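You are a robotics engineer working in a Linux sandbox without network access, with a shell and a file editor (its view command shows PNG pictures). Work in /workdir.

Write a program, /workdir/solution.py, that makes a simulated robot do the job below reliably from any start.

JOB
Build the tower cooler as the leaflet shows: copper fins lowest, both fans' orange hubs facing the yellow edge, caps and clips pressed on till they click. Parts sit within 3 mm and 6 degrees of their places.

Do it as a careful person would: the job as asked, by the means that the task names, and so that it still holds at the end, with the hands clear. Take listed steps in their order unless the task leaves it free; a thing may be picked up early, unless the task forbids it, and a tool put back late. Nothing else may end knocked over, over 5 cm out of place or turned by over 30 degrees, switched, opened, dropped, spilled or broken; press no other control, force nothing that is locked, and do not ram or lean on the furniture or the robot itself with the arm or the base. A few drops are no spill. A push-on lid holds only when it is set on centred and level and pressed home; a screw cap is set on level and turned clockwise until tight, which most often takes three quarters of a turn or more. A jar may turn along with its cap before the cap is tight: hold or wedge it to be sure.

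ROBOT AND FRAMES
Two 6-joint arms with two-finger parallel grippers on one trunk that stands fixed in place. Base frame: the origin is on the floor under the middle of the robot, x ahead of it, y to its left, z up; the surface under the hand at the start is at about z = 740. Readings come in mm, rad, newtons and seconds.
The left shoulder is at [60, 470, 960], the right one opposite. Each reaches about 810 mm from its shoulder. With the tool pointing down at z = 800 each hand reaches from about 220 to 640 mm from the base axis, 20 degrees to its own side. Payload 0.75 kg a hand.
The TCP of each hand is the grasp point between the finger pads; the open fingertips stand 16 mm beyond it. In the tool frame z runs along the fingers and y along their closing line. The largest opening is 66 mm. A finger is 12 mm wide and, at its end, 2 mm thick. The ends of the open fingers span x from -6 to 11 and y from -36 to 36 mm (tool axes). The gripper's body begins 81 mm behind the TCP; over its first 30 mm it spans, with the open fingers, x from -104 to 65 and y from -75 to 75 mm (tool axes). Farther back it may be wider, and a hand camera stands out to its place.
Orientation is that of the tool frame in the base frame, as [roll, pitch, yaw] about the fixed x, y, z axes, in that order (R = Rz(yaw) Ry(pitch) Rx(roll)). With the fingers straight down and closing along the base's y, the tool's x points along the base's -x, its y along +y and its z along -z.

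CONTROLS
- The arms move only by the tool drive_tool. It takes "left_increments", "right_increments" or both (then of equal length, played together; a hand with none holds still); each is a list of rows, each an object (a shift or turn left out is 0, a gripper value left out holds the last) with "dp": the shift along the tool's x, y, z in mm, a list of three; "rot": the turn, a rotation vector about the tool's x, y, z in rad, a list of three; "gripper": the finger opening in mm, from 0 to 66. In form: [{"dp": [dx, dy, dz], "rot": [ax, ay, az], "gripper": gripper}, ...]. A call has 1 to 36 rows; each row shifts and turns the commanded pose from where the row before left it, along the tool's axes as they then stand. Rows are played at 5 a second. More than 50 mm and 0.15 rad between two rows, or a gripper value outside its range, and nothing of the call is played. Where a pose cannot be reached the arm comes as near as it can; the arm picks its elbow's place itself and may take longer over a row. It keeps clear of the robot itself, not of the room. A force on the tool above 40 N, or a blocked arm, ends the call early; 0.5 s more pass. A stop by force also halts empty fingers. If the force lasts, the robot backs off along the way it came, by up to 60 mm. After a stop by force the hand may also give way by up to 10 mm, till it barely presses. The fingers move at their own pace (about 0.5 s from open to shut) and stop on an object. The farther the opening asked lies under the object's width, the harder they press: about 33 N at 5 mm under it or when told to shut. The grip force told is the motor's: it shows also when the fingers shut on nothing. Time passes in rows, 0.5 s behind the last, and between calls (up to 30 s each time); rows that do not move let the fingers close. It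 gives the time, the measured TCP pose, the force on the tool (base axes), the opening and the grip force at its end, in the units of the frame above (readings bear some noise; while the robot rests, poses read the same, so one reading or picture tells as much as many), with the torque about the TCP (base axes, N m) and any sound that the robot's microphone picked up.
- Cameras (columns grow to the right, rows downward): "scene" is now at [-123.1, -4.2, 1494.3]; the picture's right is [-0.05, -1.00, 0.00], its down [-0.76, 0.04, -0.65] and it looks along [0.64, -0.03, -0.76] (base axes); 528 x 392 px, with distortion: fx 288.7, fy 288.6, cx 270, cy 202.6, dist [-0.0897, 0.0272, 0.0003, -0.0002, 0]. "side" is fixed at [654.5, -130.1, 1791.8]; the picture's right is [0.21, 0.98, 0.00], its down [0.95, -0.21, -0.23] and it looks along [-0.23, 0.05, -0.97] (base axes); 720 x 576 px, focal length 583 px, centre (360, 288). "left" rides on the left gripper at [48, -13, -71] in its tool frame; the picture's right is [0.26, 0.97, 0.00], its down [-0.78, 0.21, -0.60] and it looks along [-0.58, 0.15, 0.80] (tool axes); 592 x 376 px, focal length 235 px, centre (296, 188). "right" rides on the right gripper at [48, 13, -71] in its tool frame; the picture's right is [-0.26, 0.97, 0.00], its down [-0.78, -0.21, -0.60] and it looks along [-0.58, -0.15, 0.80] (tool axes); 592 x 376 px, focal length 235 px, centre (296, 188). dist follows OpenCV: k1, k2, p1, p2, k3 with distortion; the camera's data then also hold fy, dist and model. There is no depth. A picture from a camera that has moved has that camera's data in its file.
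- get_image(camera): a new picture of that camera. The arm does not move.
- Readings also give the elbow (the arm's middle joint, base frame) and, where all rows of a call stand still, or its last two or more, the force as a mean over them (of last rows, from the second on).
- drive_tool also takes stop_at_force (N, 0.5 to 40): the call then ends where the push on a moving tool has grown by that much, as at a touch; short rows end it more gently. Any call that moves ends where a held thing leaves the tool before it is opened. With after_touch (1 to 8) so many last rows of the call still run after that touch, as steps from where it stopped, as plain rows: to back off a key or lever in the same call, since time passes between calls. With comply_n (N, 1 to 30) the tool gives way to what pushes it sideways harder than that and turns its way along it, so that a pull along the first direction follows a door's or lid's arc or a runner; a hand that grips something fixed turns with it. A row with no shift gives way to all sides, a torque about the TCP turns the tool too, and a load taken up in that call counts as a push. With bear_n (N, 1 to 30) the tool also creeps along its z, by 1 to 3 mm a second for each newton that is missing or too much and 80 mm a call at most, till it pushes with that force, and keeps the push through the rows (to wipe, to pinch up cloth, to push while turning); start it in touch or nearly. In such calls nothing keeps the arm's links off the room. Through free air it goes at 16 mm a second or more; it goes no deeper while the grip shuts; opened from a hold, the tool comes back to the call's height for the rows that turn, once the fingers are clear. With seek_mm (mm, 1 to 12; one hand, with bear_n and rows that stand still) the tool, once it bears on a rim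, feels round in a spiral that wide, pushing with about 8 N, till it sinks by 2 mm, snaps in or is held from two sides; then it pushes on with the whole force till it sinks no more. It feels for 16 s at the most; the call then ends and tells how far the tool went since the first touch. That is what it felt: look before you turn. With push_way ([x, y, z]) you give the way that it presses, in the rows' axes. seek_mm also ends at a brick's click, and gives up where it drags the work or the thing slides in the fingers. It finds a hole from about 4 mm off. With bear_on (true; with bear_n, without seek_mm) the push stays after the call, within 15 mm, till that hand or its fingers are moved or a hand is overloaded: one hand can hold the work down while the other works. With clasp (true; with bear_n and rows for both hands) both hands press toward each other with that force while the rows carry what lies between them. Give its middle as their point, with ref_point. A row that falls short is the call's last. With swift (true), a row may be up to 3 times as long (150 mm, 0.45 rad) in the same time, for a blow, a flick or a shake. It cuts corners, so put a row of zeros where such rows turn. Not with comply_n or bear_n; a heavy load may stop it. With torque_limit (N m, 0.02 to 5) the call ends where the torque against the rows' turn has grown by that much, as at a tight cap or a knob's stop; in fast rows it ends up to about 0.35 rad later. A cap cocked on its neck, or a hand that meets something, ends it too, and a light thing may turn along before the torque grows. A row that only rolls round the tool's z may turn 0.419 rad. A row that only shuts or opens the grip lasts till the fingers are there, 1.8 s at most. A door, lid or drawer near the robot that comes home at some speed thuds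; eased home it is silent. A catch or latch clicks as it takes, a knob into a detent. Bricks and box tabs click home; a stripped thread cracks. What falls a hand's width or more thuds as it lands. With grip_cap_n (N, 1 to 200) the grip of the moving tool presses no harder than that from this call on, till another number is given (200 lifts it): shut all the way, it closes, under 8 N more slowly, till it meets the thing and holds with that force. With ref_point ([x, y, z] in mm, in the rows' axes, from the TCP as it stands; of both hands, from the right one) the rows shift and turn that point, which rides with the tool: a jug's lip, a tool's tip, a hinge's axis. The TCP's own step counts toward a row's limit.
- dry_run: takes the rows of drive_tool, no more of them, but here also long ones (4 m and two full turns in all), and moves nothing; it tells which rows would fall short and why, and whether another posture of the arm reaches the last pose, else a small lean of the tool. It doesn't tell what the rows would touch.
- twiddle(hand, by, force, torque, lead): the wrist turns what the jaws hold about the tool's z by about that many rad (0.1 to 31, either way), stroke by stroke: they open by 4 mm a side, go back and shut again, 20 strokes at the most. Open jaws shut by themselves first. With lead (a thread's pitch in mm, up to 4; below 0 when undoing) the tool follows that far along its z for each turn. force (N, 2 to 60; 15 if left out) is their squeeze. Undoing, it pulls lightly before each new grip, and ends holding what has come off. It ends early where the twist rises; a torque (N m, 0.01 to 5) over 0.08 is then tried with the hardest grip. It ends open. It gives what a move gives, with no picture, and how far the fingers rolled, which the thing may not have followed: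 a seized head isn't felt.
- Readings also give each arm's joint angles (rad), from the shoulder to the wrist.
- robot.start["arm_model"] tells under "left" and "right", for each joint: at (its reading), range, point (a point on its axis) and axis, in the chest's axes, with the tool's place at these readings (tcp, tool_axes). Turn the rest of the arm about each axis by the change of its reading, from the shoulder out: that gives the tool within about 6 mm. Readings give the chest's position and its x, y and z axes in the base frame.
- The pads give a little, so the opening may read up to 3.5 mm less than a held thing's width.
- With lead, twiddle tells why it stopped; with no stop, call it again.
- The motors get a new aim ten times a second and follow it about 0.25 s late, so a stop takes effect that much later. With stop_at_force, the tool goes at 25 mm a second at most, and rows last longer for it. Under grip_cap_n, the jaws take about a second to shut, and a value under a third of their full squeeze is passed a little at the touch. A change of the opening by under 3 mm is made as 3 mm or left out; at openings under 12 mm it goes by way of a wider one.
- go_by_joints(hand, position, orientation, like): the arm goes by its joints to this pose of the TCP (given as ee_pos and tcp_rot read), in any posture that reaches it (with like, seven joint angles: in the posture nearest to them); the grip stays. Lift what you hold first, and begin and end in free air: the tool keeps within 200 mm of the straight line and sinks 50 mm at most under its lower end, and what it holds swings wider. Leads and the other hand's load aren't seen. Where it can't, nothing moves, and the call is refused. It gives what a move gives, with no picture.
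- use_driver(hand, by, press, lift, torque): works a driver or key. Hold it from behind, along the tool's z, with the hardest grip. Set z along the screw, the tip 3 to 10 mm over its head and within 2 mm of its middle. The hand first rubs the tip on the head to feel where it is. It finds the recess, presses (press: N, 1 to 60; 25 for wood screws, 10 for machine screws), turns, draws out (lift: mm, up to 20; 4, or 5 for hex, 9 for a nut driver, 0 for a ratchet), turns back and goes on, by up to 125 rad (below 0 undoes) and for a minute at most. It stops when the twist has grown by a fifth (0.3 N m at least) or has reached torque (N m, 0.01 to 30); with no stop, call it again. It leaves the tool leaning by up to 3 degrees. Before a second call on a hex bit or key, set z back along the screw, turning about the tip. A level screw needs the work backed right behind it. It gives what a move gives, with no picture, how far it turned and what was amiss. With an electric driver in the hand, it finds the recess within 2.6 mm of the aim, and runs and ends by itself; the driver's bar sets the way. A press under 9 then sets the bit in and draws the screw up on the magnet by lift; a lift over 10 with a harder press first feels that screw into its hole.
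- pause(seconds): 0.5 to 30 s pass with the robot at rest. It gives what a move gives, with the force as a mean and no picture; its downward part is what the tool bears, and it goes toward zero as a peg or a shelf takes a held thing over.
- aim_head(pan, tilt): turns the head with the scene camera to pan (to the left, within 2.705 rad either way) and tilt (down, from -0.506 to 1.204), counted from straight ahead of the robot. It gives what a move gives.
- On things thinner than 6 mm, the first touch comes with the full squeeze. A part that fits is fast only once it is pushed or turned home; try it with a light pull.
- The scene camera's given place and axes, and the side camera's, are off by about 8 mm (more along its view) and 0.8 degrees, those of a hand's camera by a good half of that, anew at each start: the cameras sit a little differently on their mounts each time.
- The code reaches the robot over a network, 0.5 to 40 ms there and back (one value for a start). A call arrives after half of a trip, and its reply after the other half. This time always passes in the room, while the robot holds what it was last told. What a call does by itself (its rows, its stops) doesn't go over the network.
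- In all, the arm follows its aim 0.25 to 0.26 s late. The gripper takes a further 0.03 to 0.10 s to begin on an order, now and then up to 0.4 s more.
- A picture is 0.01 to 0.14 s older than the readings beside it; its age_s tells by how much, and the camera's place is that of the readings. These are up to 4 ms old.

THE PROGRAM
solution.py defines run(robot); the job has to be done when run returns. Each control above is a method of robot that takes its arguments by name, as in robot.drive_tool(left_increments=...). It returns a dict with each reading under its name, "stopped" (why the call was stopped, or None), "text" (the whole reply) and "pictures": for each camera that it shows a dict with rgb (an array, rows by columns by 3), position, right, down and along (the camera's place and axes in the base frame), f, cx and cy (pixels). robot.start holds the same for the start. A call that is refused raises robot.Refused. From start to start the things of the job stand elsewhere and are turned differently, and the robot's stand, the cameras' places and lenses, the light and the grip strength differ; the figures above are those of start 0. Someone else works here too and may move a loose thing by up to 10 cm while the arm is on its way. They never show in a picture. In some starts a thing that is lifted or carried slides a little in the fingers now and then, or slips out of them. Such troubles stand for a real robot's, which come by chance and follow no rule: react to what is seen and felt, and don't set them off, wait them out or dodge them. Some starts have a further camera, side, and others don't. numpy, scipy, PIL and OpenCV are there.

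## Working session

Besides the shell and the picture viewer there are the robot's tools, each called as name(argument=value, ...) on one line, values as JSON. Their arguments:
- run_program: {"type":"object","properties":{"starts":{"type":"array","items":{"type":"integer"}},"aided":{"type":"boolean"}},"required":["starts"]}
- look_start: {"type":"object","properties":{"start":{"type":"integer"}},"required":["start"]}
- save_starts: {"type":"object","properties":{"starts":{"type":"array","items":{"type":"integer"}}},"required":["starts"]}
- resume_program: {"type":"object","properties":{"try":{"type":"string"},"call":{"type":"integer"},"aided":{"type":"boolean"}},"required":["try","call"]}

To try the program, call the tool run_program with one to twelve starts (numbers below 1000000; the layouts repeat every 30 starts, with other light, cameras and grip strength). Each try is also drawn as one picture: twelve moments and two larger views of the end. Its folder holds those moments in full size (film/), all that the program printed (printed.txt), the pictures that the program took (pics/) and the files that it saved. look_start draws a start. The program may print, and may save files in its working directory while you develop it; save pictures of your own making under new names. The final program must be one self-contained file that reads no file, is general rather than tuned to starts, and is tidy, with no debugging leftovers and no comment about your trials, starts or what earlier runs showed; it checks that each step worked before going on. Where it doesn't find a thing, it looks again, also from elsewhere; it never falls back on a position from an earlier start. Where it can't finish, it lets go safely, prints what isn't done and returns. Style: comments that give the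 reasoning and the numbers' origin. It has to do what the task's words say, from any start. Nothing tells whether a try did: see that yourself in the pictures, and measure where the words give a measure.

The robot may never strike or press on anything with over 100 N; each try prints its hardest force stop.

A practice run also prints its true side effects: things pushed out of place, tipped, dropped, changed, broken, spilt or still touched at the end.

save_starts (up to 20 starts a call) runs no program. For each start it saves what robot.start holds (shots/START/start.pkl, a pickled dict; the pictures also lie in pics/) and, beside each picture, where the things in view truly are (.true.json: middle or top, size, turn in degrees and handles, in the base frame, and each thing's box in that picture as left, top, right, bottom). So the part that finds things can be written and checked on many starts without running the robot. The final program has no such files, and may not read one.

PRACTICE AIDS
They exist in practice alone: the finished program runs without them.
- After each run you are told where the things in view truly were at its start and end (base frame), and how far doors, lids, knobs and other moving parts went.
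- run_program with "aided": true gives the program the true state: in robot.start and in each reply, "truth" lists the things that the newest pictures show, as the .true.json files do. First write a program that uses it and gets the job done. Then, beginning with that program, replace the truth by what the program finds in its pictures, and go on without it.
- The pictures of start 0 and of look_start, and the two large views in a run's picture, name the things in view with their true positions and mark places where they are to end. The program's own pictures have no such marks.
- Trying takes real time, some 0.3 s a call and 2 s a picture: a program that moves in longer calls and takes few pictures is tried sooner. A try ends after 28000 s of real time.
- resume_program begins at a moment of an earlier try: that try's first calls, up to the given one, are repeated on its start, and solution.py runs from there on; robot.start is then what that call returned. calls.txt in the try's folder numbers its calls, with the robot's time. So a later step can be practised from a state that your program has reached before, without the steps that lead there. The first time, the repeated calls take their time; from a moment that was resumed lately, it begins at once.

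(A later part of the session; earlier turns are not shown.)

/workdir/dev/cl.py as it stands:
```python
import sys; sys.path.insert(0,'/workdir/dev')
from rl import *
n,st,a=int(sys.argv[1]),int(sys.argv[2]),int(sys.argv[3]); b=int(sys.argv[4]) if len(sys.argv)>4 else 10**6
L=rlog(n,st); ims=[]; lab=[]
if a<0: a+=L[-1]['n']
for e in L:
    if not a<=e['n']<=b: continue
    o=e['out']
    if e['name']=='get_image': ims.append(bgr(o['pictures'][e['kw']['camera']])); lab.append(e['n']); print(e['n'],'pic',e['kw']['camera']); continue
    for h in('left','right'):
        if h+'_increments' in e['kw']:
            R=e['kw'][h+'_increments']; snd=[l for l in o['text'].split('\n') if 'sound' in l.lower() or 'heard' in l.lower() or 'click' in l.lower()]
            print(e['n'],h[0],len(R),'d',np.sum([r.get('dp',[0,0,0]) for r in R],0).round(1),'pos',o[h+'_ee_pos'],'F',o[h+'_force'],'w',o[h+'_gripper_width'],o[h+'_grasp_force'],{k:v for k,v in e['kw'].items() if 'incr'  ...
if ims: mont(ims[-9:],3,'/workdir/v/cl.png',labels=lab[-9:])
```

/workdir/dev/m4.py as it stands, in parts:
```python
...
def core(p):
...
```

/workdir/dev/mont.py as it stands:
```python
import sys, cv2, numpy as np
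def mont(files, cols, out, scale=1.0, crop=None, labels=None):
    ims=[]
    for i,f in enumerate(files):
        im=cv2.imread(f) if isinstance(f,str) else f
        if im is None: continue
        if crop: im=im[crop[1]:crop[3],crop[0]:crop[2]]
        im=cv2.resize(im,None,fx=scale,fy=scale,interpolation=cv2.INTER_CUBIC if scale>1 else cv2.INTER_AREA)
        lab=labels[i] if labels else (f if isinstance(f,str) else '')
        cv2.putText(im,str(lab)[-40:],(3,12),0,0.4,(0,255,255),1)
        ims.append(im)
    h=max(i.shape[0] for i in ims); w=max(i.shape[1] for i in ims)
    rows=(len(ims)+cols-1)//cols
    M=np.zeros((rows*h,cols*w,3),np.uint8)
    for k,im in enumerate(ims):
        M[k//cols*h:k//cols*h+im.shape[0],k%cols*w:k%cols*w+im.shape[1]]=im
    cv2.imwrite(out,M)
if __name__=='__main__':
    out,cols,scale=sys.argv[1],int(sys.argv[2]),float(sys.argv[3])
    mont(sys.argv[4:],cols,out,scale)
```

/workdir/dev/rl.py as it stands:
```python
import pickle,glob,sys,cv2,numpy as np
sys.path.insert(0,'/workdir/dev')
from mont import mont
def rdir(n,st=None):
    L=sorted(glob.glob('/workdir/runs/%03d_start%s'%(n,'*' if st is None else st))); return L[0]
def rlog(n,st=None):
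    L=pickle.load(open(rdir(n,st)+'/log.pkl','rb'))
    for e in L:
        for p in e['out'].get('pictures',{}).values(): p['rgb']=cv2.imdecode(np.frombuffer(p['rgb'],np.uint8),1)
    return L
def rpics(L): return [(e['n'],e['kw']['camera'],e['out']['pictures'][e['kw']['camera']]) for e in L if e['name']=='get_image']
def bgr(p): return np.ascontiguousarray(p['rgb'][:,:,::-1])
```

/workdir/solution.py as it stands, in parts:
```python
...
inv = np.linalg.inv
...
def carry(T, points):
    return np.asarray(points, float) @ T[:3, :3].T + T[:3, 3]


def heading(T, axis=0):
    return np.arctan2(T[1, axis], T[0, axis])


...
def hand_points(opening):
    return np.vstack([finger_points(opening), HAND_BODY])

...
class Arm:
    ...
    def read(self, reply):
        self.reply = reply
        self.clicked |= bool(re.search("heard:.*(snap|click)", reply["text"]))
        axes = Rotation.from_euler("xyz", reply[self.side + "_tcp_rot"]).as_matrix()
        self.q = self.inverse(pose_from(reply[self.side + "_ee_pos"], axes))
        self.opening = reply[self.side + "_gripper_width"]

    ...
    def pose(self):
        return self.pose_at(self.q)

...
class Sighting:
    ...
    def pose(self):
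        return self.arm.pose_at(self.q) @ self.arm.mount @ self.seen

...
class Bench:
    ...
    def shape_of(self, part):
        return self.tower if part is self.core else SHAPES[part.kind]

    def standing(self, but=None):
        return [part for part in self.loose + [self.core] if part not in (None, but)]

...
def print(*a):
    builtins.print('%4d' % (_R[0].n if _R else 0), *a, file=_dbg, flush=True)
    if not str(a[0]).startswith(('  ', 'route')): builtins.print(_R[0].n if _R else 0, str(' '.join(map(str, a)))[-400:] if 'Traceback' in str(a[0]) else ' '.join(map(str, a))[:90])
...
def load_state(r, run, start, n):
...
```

View /workdir/v/cl.png

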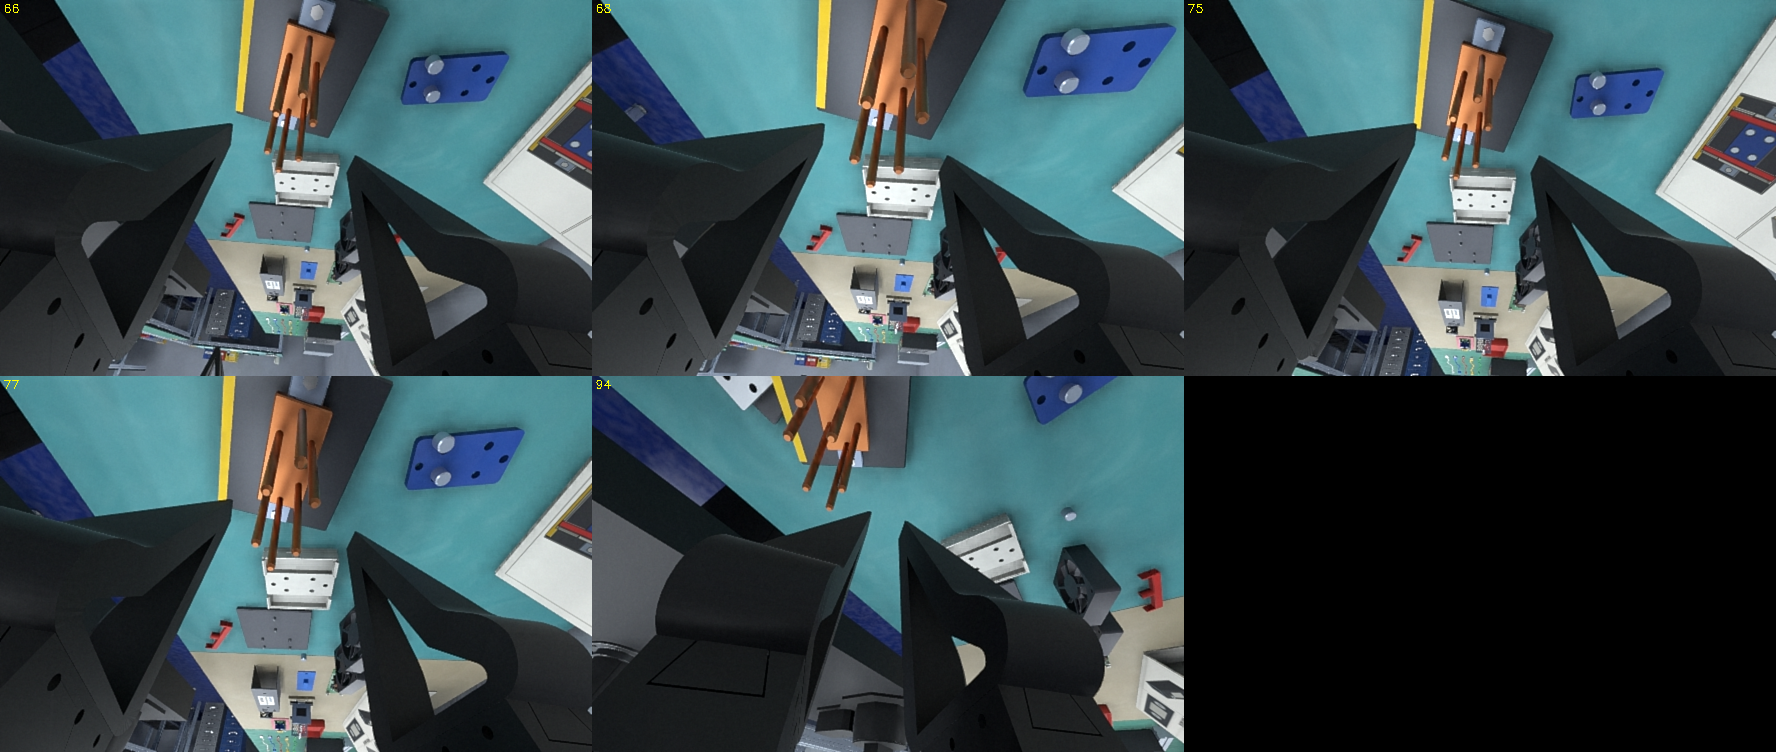

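```bash
cd /workdir && grep -h "pick core\|hauled" runs/02[0-3]*/debug.txt | cut -c1-150; echo; awk '$1>=55 && $1<=135' runs/023_start18/debug.txt | grep -v survey | cut -c1-170; python dev/cl.py 23 18 68 80 | cut -c1-200
```

```text
   pick core left pitch 0 skew 0 miss [ 0.06 -0.22 -1.81] width 39.9 39
   pick core right pitch 0 skew 0 miss [-0.12  0.13 -1.17] width 39.9 39
   pick core right pitch 0 skew 0 miss [-0.19 -0.74 -2.3 ] width 39.9 39
   pick core left pitch 15 skew 0 miss [-2.94  1.08 -5.5 ] width 39.9 39
   pick core left pitch 15 skew 0 miss [-4.65  1.28 -4.47] width 39.9 39
  49    pick core left pitch 0 skew 0 miss [-0.99 -0.72 -1.9 ] width 39.9 39 24.2
  53    hauled -70 [-43.  51.   0.] lift 12 width 0.0
  65    pick core left pitch 0 skew 0 miss [-1.39 -0.34 -1.84] width 39.9 39 24.1
  69    hauled -41 [-23.  32.   0.] lift 12 width 39.9
  81    pick core right pitch 0 skew 0 miss [ 0.03 -0.43 -0.79] width 39.9 39 23.5
  85    hauled -35 [-15. -28.   0.] lift 8 width 39.9
  49    pick core left pitch 0 skew 0 miss [-1.48 -0.66 -1.99] width 40.0 39 28.1
  53    hauled -31 [-20.  25.   0.] lift 8 width 40.2
  85    pick core right pitch 29 skew 0 miss [-0.79 -0.65 -0.22] width 39.8 40 27.9
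  88    hauled -89 [-30. -46.  -0.] lift 11 width 0.0
 116    pick core right pitch 29 skew 0 miss [-0.86 -0.16 -0.87] width 39.8 40 27.8
 119    hauled -60 [-28. -45.  -0.] lift 12 width 0.0
 132    pick core left pitch 0 skew 0 miss [-0.84  0.52 -2.31] width 40.0 39 28.2
 135    hauled 21 [ 11. -19.   0.] lift 11 width 40.0
 148    pick core right pitch 0 skew 0 miss [-1.08  1.91 -1.77] width 40.0 39 28.4
 152    hauled -39 [-20. -31.   0.] lift 8 width 40.0
 118    pick core right pitch 0 skew 0 miss [-1.65 -0.52 -2.11] width 39.9 39 28.0
 122    hauled -88 [-48. -76.  -0.] lift 13 width 39.9
  72    pick core left pitch 0 skew 0 miss [-0.16 -0.93 -1.87] width 39.7 39 32.9
  76    hauled -10 [-5.  7.  0.] lift 9 width 39.7
  89    pick core right pitch 22 skew 0 miss [-1.42 -0.74 -0.85] width 39.7 39 33.0
  93    hauled -98 [-33. -91.  -0.] lift 11 width 24.3
 105    pick core right pitch 0 skew 0 miss [-0.73 -0.71 -1.87] width 39.7 39 32.8
 109    hauled -41 [-17. -37.   0.] lift 11 width 39.7
 121    pick core right pitch 0 skew 0 miss [-0.03 -0.06 -1.68] width 39.7 39 33.4
 125    hauled -20 [ -9. -17.   0.] lift 11 width 39.7

  56    measure core 0.74 709 [ 2.96 -1.38  0.05 -0.   -0.01 -3.46] [1.   0.79 0.92]
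  59    measure core 0.85 698 [-1.73 -0.52 -0.56 -0.13 -0.5   0.12] [1.   1.   0.83]
  61    measure core 0.21 640 [ 4.54  3.43  0.1   0.12 -0.11 -0.05] [0.5  0.07 0.25]
  61 Once more, as the core is not where it was.
  69    examine core [373.5   85.03 740.01] 0 3 0.71
  69 route 200 -> 17 [('r', array([324.,  -2.]))]
  72    measure core 0.92 769 [ 0.72 -0.8  -1.4  -0.02 -0.59  0.11] [0.83 0.93 0.58]
  74    measure core 0.92 749 [-0.09 -0.36 -0.22 -0.06 -0.05  0.04] [1.   0.93 0.58]
  76 Once more, as right arm stopped: stopped in row 11 (right hand): the force on the tool passed its limit at 40 N (the readings are from after th.
  77 route 200 -> 27 [('r', array([330.,   6.]))]
  79    measure core 0.88 601 [ 0.08 -0.22 -0.27 -0.23 -0.05  0.18] [1.   0.5  0.92]
  81    measure core 0.88 531 [-0.19 -0.41  0.05 -0.01  0.01 -0.  ] [0.83 0.5  0.67]
  85    pick core right pitch 29 skew 0 miss [-0.79 -0.65 -0.22] width 39.8 40 27.9
  87 right arm stopped: stopped in row 8 (right hand): the held thing left the tool; the commanded pose is now the measured one
  88    hauled -89 [-30. -46.  -0.] lift 11 width 0.0
  91    measure core 0.35 590 [ 15.11  -6.47   0.42   0.1    0.2  -11.73] [0.5  0.5  0.33]
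  91    measure core 0.88 555 [  6.67  -6.97   0.02  -0.03   0.04 -17.69] [1.   0.5  0.83]
  91 route 200 -> 71 [('r', array([335.,   1.]))]
  93    measure cradle 0.87 294 [-0.9   0.85 -0.43 -0.07  0.03 -0.1 ] [0.78 0.92]
  95    measure cradle 0.81 267 [-0.51 -0.07  0.11  0.05 -0.06 -0.02] [0.59 0.67]
  99    pick cradle right pitch 0 skew 0 miss [-0.    1.15  0.94] width 43.0 44.1 28.4
 101    load cradle 0.7 242 [ 0.23 -0.08  0.05 -0.27 -0.05 -0.36]
 103    load cradle 0.76 242 [ 0.09 -0.02  0.03 -0.06  0.32 -0.07]
 105    put miss [0.47 0.55 0.61]
 108    measure cradle 0.81 272 [-0.49 -0.15  0.51  0.02 -0.13  0.18] [0.59 0.67]
 110    measure core 0.87 606 [-0.32  0.24 -0.17  0.06  0.06  0.02] [1.   0.5  0.92]
 112    measure core 0.88 520 [-0.26 -0.17  0.29 -0.03 -0.    0.01] [0.83 0.5  0.67]
 116    pick core right pitch 29 skew 0 miss [-0.86 -0.16 -0.87] width 39.8 40 27.8
 118 right arm stopped: stopped in row 8 (right hand): the held thing left the tool; the commanded pose is now the measured one
 119    hauled -60 [-28. -45.  -0.] lift 12 width 0.0
 122    measure core 0.48 578 [ 11.07  17.69  -0.09  -0.01  -0.41 -14.78] [1.   0.5  0.83]
 122    measure core 0.87 624 [  7.14  -1.02   0.06  -0.03   0.02 -14.62] [1.  0.5 1. ]
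 122 route 173 -> 81 [('l', array([368.,  11.])), ('r', array([347., -23.]))]
 125    measure core 0.76 774 [-0.83  1.58  0.39 -0.05  0.86  0.03] [1.   0.93 1.  ]
 127    measure core 0.74 702 [ 0.4   0.26  0.06 -0.01  0.01  0.07] [1.   0.86 1.  ]
 132    pick core left pitch 0 skew 0 miss [-0.84  0.52 -2.31] width 40.0 39 28.2
 135    hauled 21 [ 11. -19.   0.] lift 11 width 40.0
68 l 10 d [  1.7  97.1 -11.2] pos [370.0, 124.2, 976.5] F [3.6, -3.8, -0.1] w 0.0 22.1   
69 pic left
70 l 14 d [ 12.8 375.9  -2.1] pos [274.1, 508.0, 961.8] F [2.5, -0.4, 1.2] w 0.0 21.7   
71 r 21 d [192.2 309.2 101.8] pos [377.0, 57.4, 938.5] F [-4.2, -6.1, -0.5] w 49.8 0.0   
72 pic right
73 r 6 d [-9.7 -4.1 56.4] pos [376.8, 67.8, 883.7] F [1.4, 2.4, 1.7] w 49.8 0.1   
74 pic right
75 r 1 d [ 4.   0.6 -6.7] pos [375.7, 68.1, 879.2] F [3.4, 6.4, 0.3] w 49.8 0.1   
76 r 12 d [-33.1  -7.7  94.2] pos [377.7, 72.1, 845.9] F [-3.5, -6.7, 3.3] w 48.8 0.1  stopped in row 11 (right hand): the force on the tool passed its limit at 40 N (the readings are from after the s
77 r 5 d [ -0.6   2.7 -29.9] pos [376.3, 65.8, 865.5] F [3.1, 5.4, -1.4] w 46.8 0.0   
78 r 29 d [ 15.4 -13.8 -66. ] pos [372.2, 24.6, 920.5] F [2.2, 4.7, -0.4] w 49.8 0.1   
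79 pic right
80 r 6 d [-24.4   2.   60.7] pos [377.1, 69.1, 888.0] F [-2.9, -4.6, -0.3] w 49.8 0.0   
```

```bash
cd /workdir && awk '$1>=440 && $1<=500' runs/023_start18/debug.txt | cut -c1-150; python dev/cl.py 23 18 452 475 | cut -c1-200
```

```text
 443    hover h 4.5 miss [ 0.29 -0.15  4.26]
 444    sinks to 2.0: 2.0 [-0.87 -0.02 -0.07 -0.09  0.15] False
 445    push 4 [ 0.11 -0.31 -0.88] [-0.7, -0.5, 5.1] 11.0 False
 446    heard: snap
 446    push 8 [ 0.23 -0.12 -1.98] [1.7, 0.6, 11.3] 11.0 True
 450    measure core 0.8 362 [0.02 0.88 0.37 0.3  0.05 0.34] [0.08 0.5  0.5 ]
 450    over_seat cap 0.93 72 0 [-0.16  0.01  0.2   0.26  0.58 -0.  ]
 450   STEP 11 cap
 453    heights [0.72, 0.72, 0.44] 0
 453    measure cap 0.72 67 [ 3.35 -1.07  0.05  0.11  0.16  0.01] 
 455    heights [0.74, 0.75, 0.31] 0
 455    measure cap 0.74 66 [0.01 0.03 0.08 0.07 0.39 0.01] 
 459    pick cap left pitch 40 skew 0 miss [ 0.18  0.49 -0.03] width 11.0 12 28.2
 461    load cap 0.23 29 [ 1.18 -0.02  1.01 -0.01  0.11  0.01]
 461    LOAD cap 0.82 29 [ 3.19  0.09  3.17 -0.15  0.33  0.08]
 463    load cap 0.92 27 [-0.34  0.02  0.11 -0.02 -0.53  0.02]
 465    put miss [ 3.62 -6.28 55.69]
 465 Once more, as something lies where the cap was to go.
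 468    load cap 0.85 28 [-0.36  0.01  0.05  0.    0.41  0.  ]
 470    put miss [ 3.57 -4.21 20.19]
 470 Once more, as something lies where the cap was to go.
 473    load cap 0.89 28 [-0.06 -0.03  0.17  0.05 -0.54 -0.04]
 475    put miss [ 0.75 -0.27  0.95]
 478    heights [0.8, 0.8, 0.25] 0
 478    measure cap 0.8 66 [-1.04  0.32  0.04  0.02  0.39  0.01] 
 480    heights [0.71, 0.71, 0.6] 0
 480    measure cap 0.71 77 [-1.35 -0.46 -0.01  0.29 -0.26 -0.  ] 
 482    heights [0.74, 0.75, 0.47] 0
 482    measure cap 0.74 77 [ 0.05 -0.25  0.06  0.29 -0.15 -0.01] 
 486    pick cap left pitch 8 skew 0 miss [ 0.68 -0.34  0.21] width 11.0 12 28.0
 488    load cap 0.77 27 [ 0.42 -0.07  0.15  0.01  1.03 -0.01]
 488    vantage 0.82 [ 24.67 -75.02  -4.05]
 490    load cap 0.88 27 [-0.03 -0.01  0.05  0.01  0.04 -0.01]
 490    measure core 0.74 461 [-0.03  1.53  0.35  0.21  0.41 -0.04] [0.33 0.21 0.58]
 494    hover h 6 miss [ 0.2  -0.31  5.72]
 495    sinks to 2.0: 6.5 [-2.5   0.4  -0.06 -0.14  0.07] False
 496    vantage 0.82 [ 24.7  -75.01  -3.88]
 498    load cap 0.89 27 [-0.04  0.01  0.03  0.03 -0.17 -0.  ]
 498    measure core 0.75 435 [ 0.04  0.01  0.24 -0.01 -0.06  0.05] [0.33 0.14 0.58]
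452 l 20 d [-327.6 -294.1  281.3] pos [573.7, 91.8, 809.5] F [1.5, 0.2, 1.0] w 26.0 0.1   
453 pic left
454 l 6 d [-34.6  -0.9  55.2] pos [616.1, 51.3, 785.0] F [-4.9, 5.6, 1.1] w 26.0 0.0   
455 pic left
456 l 1 d [4.2 1.5 6.2] pos [615.3, 48.7, 777.5] F [-5.4, 2.9, 1.6] w 26.0 0.1   
457 l 1 d [5.7 1.4 6.1] pos [617.8, 49.0, 771.6] F [-2.4, 2.8, 1.4] w 26.0 0.0   
458 l 1 d [10.3 -1.   4.9] pos [616.4, 50.4, 765.0] F [-0.2, 0.2, 1.2] w 26.0 0.1   
459 l 4 d [0. 0. 0.] pos [614.8, 50.8, 761.6] F [-3.4, 1.7, 3.2] w 11.0 28.2   
460 l 7 d [-25.9  -0.8 -26.7] pos [613.2, 51.2, 779.5] F [5.7, -3.2, -2.1] w 11.0 28.7   
461 pic left
462 l 24 d [ 178.2 -312.2  -83.2] pos [269.2, -97.2, 810.0] F [0.2, 0.5, 2.7] w 11.0 27.5   
463 pic left
464 l 8 d [13.   3.6 24.1] pos [270.2, -97.8, 810.0] F [-1.3, 1.7, 5.1] w 11.0 27.9   
465 l 15 d [ 7.6 -1.4 13.5] pos [273.7, -100.5, 809.8] F [-2.2, 6.9, 7.2] w 11.0 28.2   
466 l 4 d [0. 0. 0.] pos [273.8, -100.3, 809.6] F [-1.4, 6.9, 7.4] w 11.0 28.1   
467 l 26 d [-188.8  169.8  104.2] pos [429.6, 121.6, 826.3] F [0.1, 0.6, 1.3] w 11.0 27.8   
468 pic left
469 l 10 d [21.3  5.7 24. ] pos [424.7, 127.3, 792.1] F [-1.1, 1.7, 0.6] w 11.0 28.1   
470 l 12 d [11.8 -2.  12.6] pos [425.4, 125.3, 773.7] F [-2.0, 4.2, 1.4] w 11.0 28.5   
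471 l 4 d [0. 0. 0.] pos [425.5, 125.1, 773.7] F [-2.4, 3.3, 1.4] w 11.0 27.9   
472 l 15 d [ 18.8  35.1 -43.6] pos [370.7, 118.9, 796.9] F [-1.6, 2.5, 1.9] w 11.0 27.9   
473 pic left
474 l 7 d [12.   1.9 23.2] pos [372.0, 119.2, 773.3] F [-1.1, 0.7, 0.9] w 11.0 28.2   
475 l 8 d [10.7  4.6 14.4] pos [370.0, 124.1, 754.7] F [-1.7, 2.2, 0.9] w 11.0 28.0   
```

View /workdir/v/cl.png

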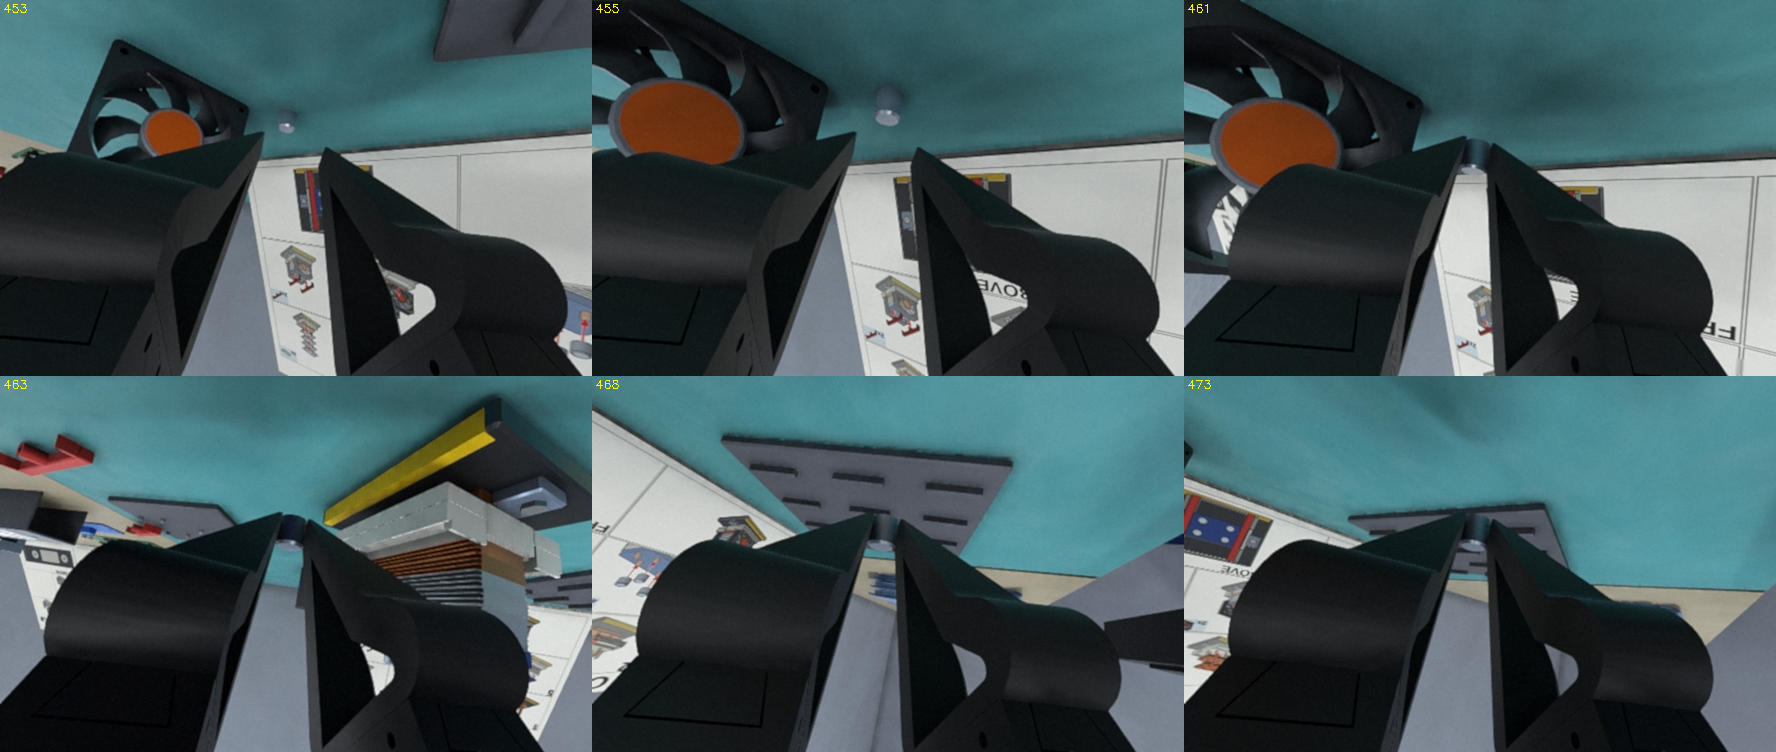

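```bash
cd /workdir && cat dev/rl.py dev/m5.py | head -60; cat > dev/t1.py <<'E'
import sys; sys.path.insert(0,'/workdir/dev'); sys.path.insert(0,'/workdir')
from rl import *
import os; os.chdir('/tmp')
import solution as S, numpy as np
from scipy.spatial.transform import Rotation
L=rlog(23,18)
b=S.load_state(None,23,18,450)
print('core',b.core.pose[:3,3],S.heading(b.core.pose)/S.DEG, [(p.kind,p.pose[:3,3].round()) for p in b.loose])
for n in (462,465,470):
    e=[e for e in L if e['n']==n][0]; a=b.arms[0]; a.read(e['out']); T=a.pose
    print(n,T[:3,3],T[:3,2], e['out']['left_elbow'])
    for p in b.standing():
        pts=S.carry(S.inv(T)@p.pose, b.shape_of(p).edges[:,:3])
        H=S.hand_points(11); d,i=S.cKDTree(H).query(pts); k=d.argmin()
        if d[k]<40: print('  ',p.kind,'closest',d[k].round(1),'in tool',pts[k].round(),'hand pt',H[i[k]].round())
E
python dev/t1.py
```

```text
import pickle,glob,sys,cv2,numpy as np
sys.path.insert(0,'/workdir/dev')
from mont import mont
def rdir(n,st=None):
    L=sorted(glob.glob('/workdir/runs/%03d_start%s'%(n,'*' if st is None else st))); return L[0]
def rlog(n,st=None):
    L=pickle.load(open(rdir(n,st)+'/log.pkl','rb'))
    for e in L:
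        for p in e['out'].get('pictures',{}).values(): p['rgb']=cv2.imdecode(np.frombuffer(p['rgb'],np.uint8),1)
    return L
def rpics(L): return [(e['n'],e['kw']['camera'],e['out']['pictures'][e['kw']['camera']]) for e in L if e['name']=='get_image']
def bgr(p): return np.ascontiguousarray(p['rgb'][:,:,::-1])
exec(open('/workdir/dev/d0.py').read())
def pics_of(n,st,ns):
    """pictures with calibrated camera poses, from the run's saved state"""
    f=sorted(glob.glob(f'/workdir/runs/{n:03d}_start{st}/state_*.pkl'),key=lambda f:int(f.split('_')[-1][:-4]))[-1]; d=pickle.load(open(f,'rb')); arms={}
    for a in d['arms']:
        A=Arm.__new__(Arm); A.__dict__.update(a); A.load=None; arms[a['side']]=A
    L=rlog(n,st); out={}
    for e in L:
        o=e['out']
        if 'left_gripper_width' in o:
            for A in arms.values(): A.opening=o[A.side+'_gripper_width']
        if e['name']=='get_image' and e['n'] in ns:
            A=arms[e['kw']['camera']]; A.robot=type('R',(),{'get_image':lambda s,**k:o})(); p=A.look(); p.tool=A.pose; p.opening=A.opening; p.truth=o.get('truth'); p.n=e['n']; out[e['n']]=p
    return out
def state(n,st,k): return pickle.load(open(f'/workdir/runs/{n:03d}_start{st}/state_{k}.pkl','rb'))
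def tune(make,P,items,spread,steps=(0.8,0.4,0.2)):
    def score(P,upd=False):
        sh=make(**P); s=0
        for it in items:
            f=it[0].fit(sh,it[1],spread,(2.5,1.5)); s+=f.share
            if upd: it[1]=f.pose
        return s/len(items)
    for _ in range(3): best=score(P,True)
    print('start',round(best,3))
    for h in steps:
        for _ in range(2):
            for k in P:
                for sg in (1,-1):
                    Q=dict(P); Q[k]=round(P[k]+sg*h,2); s=score(Q)
                    if s>best+0.001: P=Q; best=score(P,True); break
    print(round(best,3),P); return P
def crops(items,sh,f,z=4,w=110):
    ims=[]
    for p,T in items:
        im=draw(p,sh,T,z=z); c=np.clip(p.project(carry(T,np.vstack([s[2] for s in sh.solids]).mean(0))),(w,w),p.size-w).astype(int); ims.append(im[(c[1]-w)*z:(c[1]+w)*z,(c[0]-w)*z:(c[0]+w)*z])
    mont(ims,2 if len(ims)<5 else 3,f,1 if len(ims)<5 else .66)
core [347.39 -21.11 739.5 ] -33.52389822984131 [('fan', array([ 641., -125.,  740.])), ('fan', array([566.,  -3., 740.])), ('clip', array([ 456., -380.,  749.])), ('clip', array([ 299., -331.,  746.])), ('cap', array([613.,  46., 740.]))]
462 [269.41 -98.88 813.49] [ 0.61 -0.23 -0.76] [106.0, 207.8, 1110.2]
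465 [ 273.68 -102.28  813.3 ] [ 0.62 -0.25 -0.75] [107.9, 206.9, 1109.1]
470 [428.48 127.62 778.18] [ 0.33  0.54 -0.77] [218.0, 237.3, 1080.0]
   core closest 14.2 in tool [ 82.  27. -83.] hand pt [ 68.  26. -83.]
```

```bash
cd /workdir && cat >> dev/t1.py <<'E'
for n in (462,464,465,469,470):
    e=[e for e in L if e['n']==n][0]; print(n, e['out']['text'][:330].replace('\n',' | '), e['out']['left_joint angles'] if 'left_joint angles' in e['out'] else list(e['out']))
pts=S.carry(S.inv(T)@b.core.pose, b.tower.edges[:,:3])
for z in range(-240,-40,20):
    m=(pts[:,2]>=z)&(pts[:,2]<z+20)&(abs(pts[:,1])<80)
    if m.any(): k=pts[m][:,0].argmin(); print(z,pts[m][k].round())
E
python dev/t1.py | tail -16; ls runs/023_start18/film | head -20
```

```text
462 [269.41 -98.88 813.49] [ 0.61 -0.23 -0.76] [106.0, 207.8, 1110.2]
465 [ 273.68 -102.28  813.3 ] [ 0.62 -0.25 -0.75] [107.9, 206.9, 1109.1]
470 [428.48 127.62 778.18] [ 0.33  0.54 -0.77] [218.0, 237.3, 1080.0]
   core closest 14.2 in tool [ 82.  27. -83.] hand pt [ 68.  26. -83.]
462 clock: 655.7 | left_ee_pos: [269.2, -97.2, 810.0] | left_tcp_rot: [-3.124, 0.679, 2.795] | left_force: [0.2, 0.5, 2.7] | left_torque: [0.06, 0.13, 0.0] | left_gripper_width: 11.0 | left_grasp_force: 27.5 | left_joint angles: [1.396, 0.862, 0.0, 1.211, -0.796, 0.846, 1.518] | left_elbow: [106.0, 207.8, 1110.2] | left hand out of reach, approached  [1.396, 0.862, 0.0, 1.211, -0.796, 0.846, 1.518]
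464 clock: 657.0 | left_ee_pos: [270.2, -97.8, 810.0] | left_tcp_rot: [-3.123, 0.686, 2.787] | left_force: [-1.3, 1.7, 5.1] | left_torque: [0.16, 0.32, 0.03] | left_gripper_width: 11.0 | left_grasp_force: 27.9 | left_joint angles: [1.395, 0.862, 0.0, 1.215, -0.806, 0.838, 1.52] | left_elbow: [106.9, 207.9, 1110.1] | left hand out of reach, approached [1.395, 0.862, 0.0, 1.215, -0.806, 0.838, 1.52]
465 clock: 660.0 | left_ee_pos: [273.7, -100.5, 809.8] | left_tcp_rot: [-3.103, 0.699, 2.798] | left_force: [-2.2, 6.9, 7.2] | left_torque: [0.13, 0.67, -0.26] | left_gripper_width: 11.0 | left_grasp_force: 28.2 | left_joint angles: [1.389, 0.866, 0.0, 1.215, -0.824, 0.819, 1.539] | left_elbow: [107.9, 206.9, 1109.1] | left hand out of reach, approac [1.389, 0.866, 0.0, 1.215, -0.824, 0.819, 1.539]
469 clock: 670.0 | left_ee_pos: [424.7, 127.3, 792.1] | left_tcp_rot: [3.122, 0.649, -2.115] | left_force: [-1.1, 1.7, 0.6] | left_torque: [0.05, 0.02, 0.02] | left_gripper_width: 11.0 | left_grasp_force: 28.1 | left_joint angles: [0.972, 0.934, 0.0, 1.121, -0.578, 1.436, 2.187] | left_elbow: [216.0, 242.0, 1091.1] | right_ee_pos: [265.3, -524.2, 959 [0.972, 0.934, 0.0, 1.121, -0.578, 1.436, 2.187]
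470 clock: 672.9 | left_ee_pos: [425.4, 125.3, 773.7] | left_tcp_rot: [3.136, 0.648, -2.101] | left_force: [-2.0, 4.2, 1.4] | left_torque: [-0.02, 0.1, -0.02] | left_gripper_width: 11.0 | left_grasp_force: 28.5 | left_joint angles: [0.974, 0.972, 0.0, 1.11, -0.583, 1.41, 2.215] | left_elbow: [218.0, 237.3, 1080.0] | right_ee_pos: [265.3, -524.2, 959. [0.974, 0.972, 0.0, 1.11, -0.583, 1.41, 2.215]
-180 [  72.   16. -160.]
-160 [  67.   11. -156.]
-140 [  73.   30. -138.]
-120 [  89.   32. -119.]
-100 [ 82.  36. -82.]
-80 [ 84.  36. -79.]
-60 [ 99.  57. -53.]
00_0s.png
01_52s.png
02_92s.png
03_154s.png
04_245s.png
05_382s.png
06_531s.png
07_731s.png
08_901s.png
09_1110s.png
10_1298s.png
11_1476s.png
```

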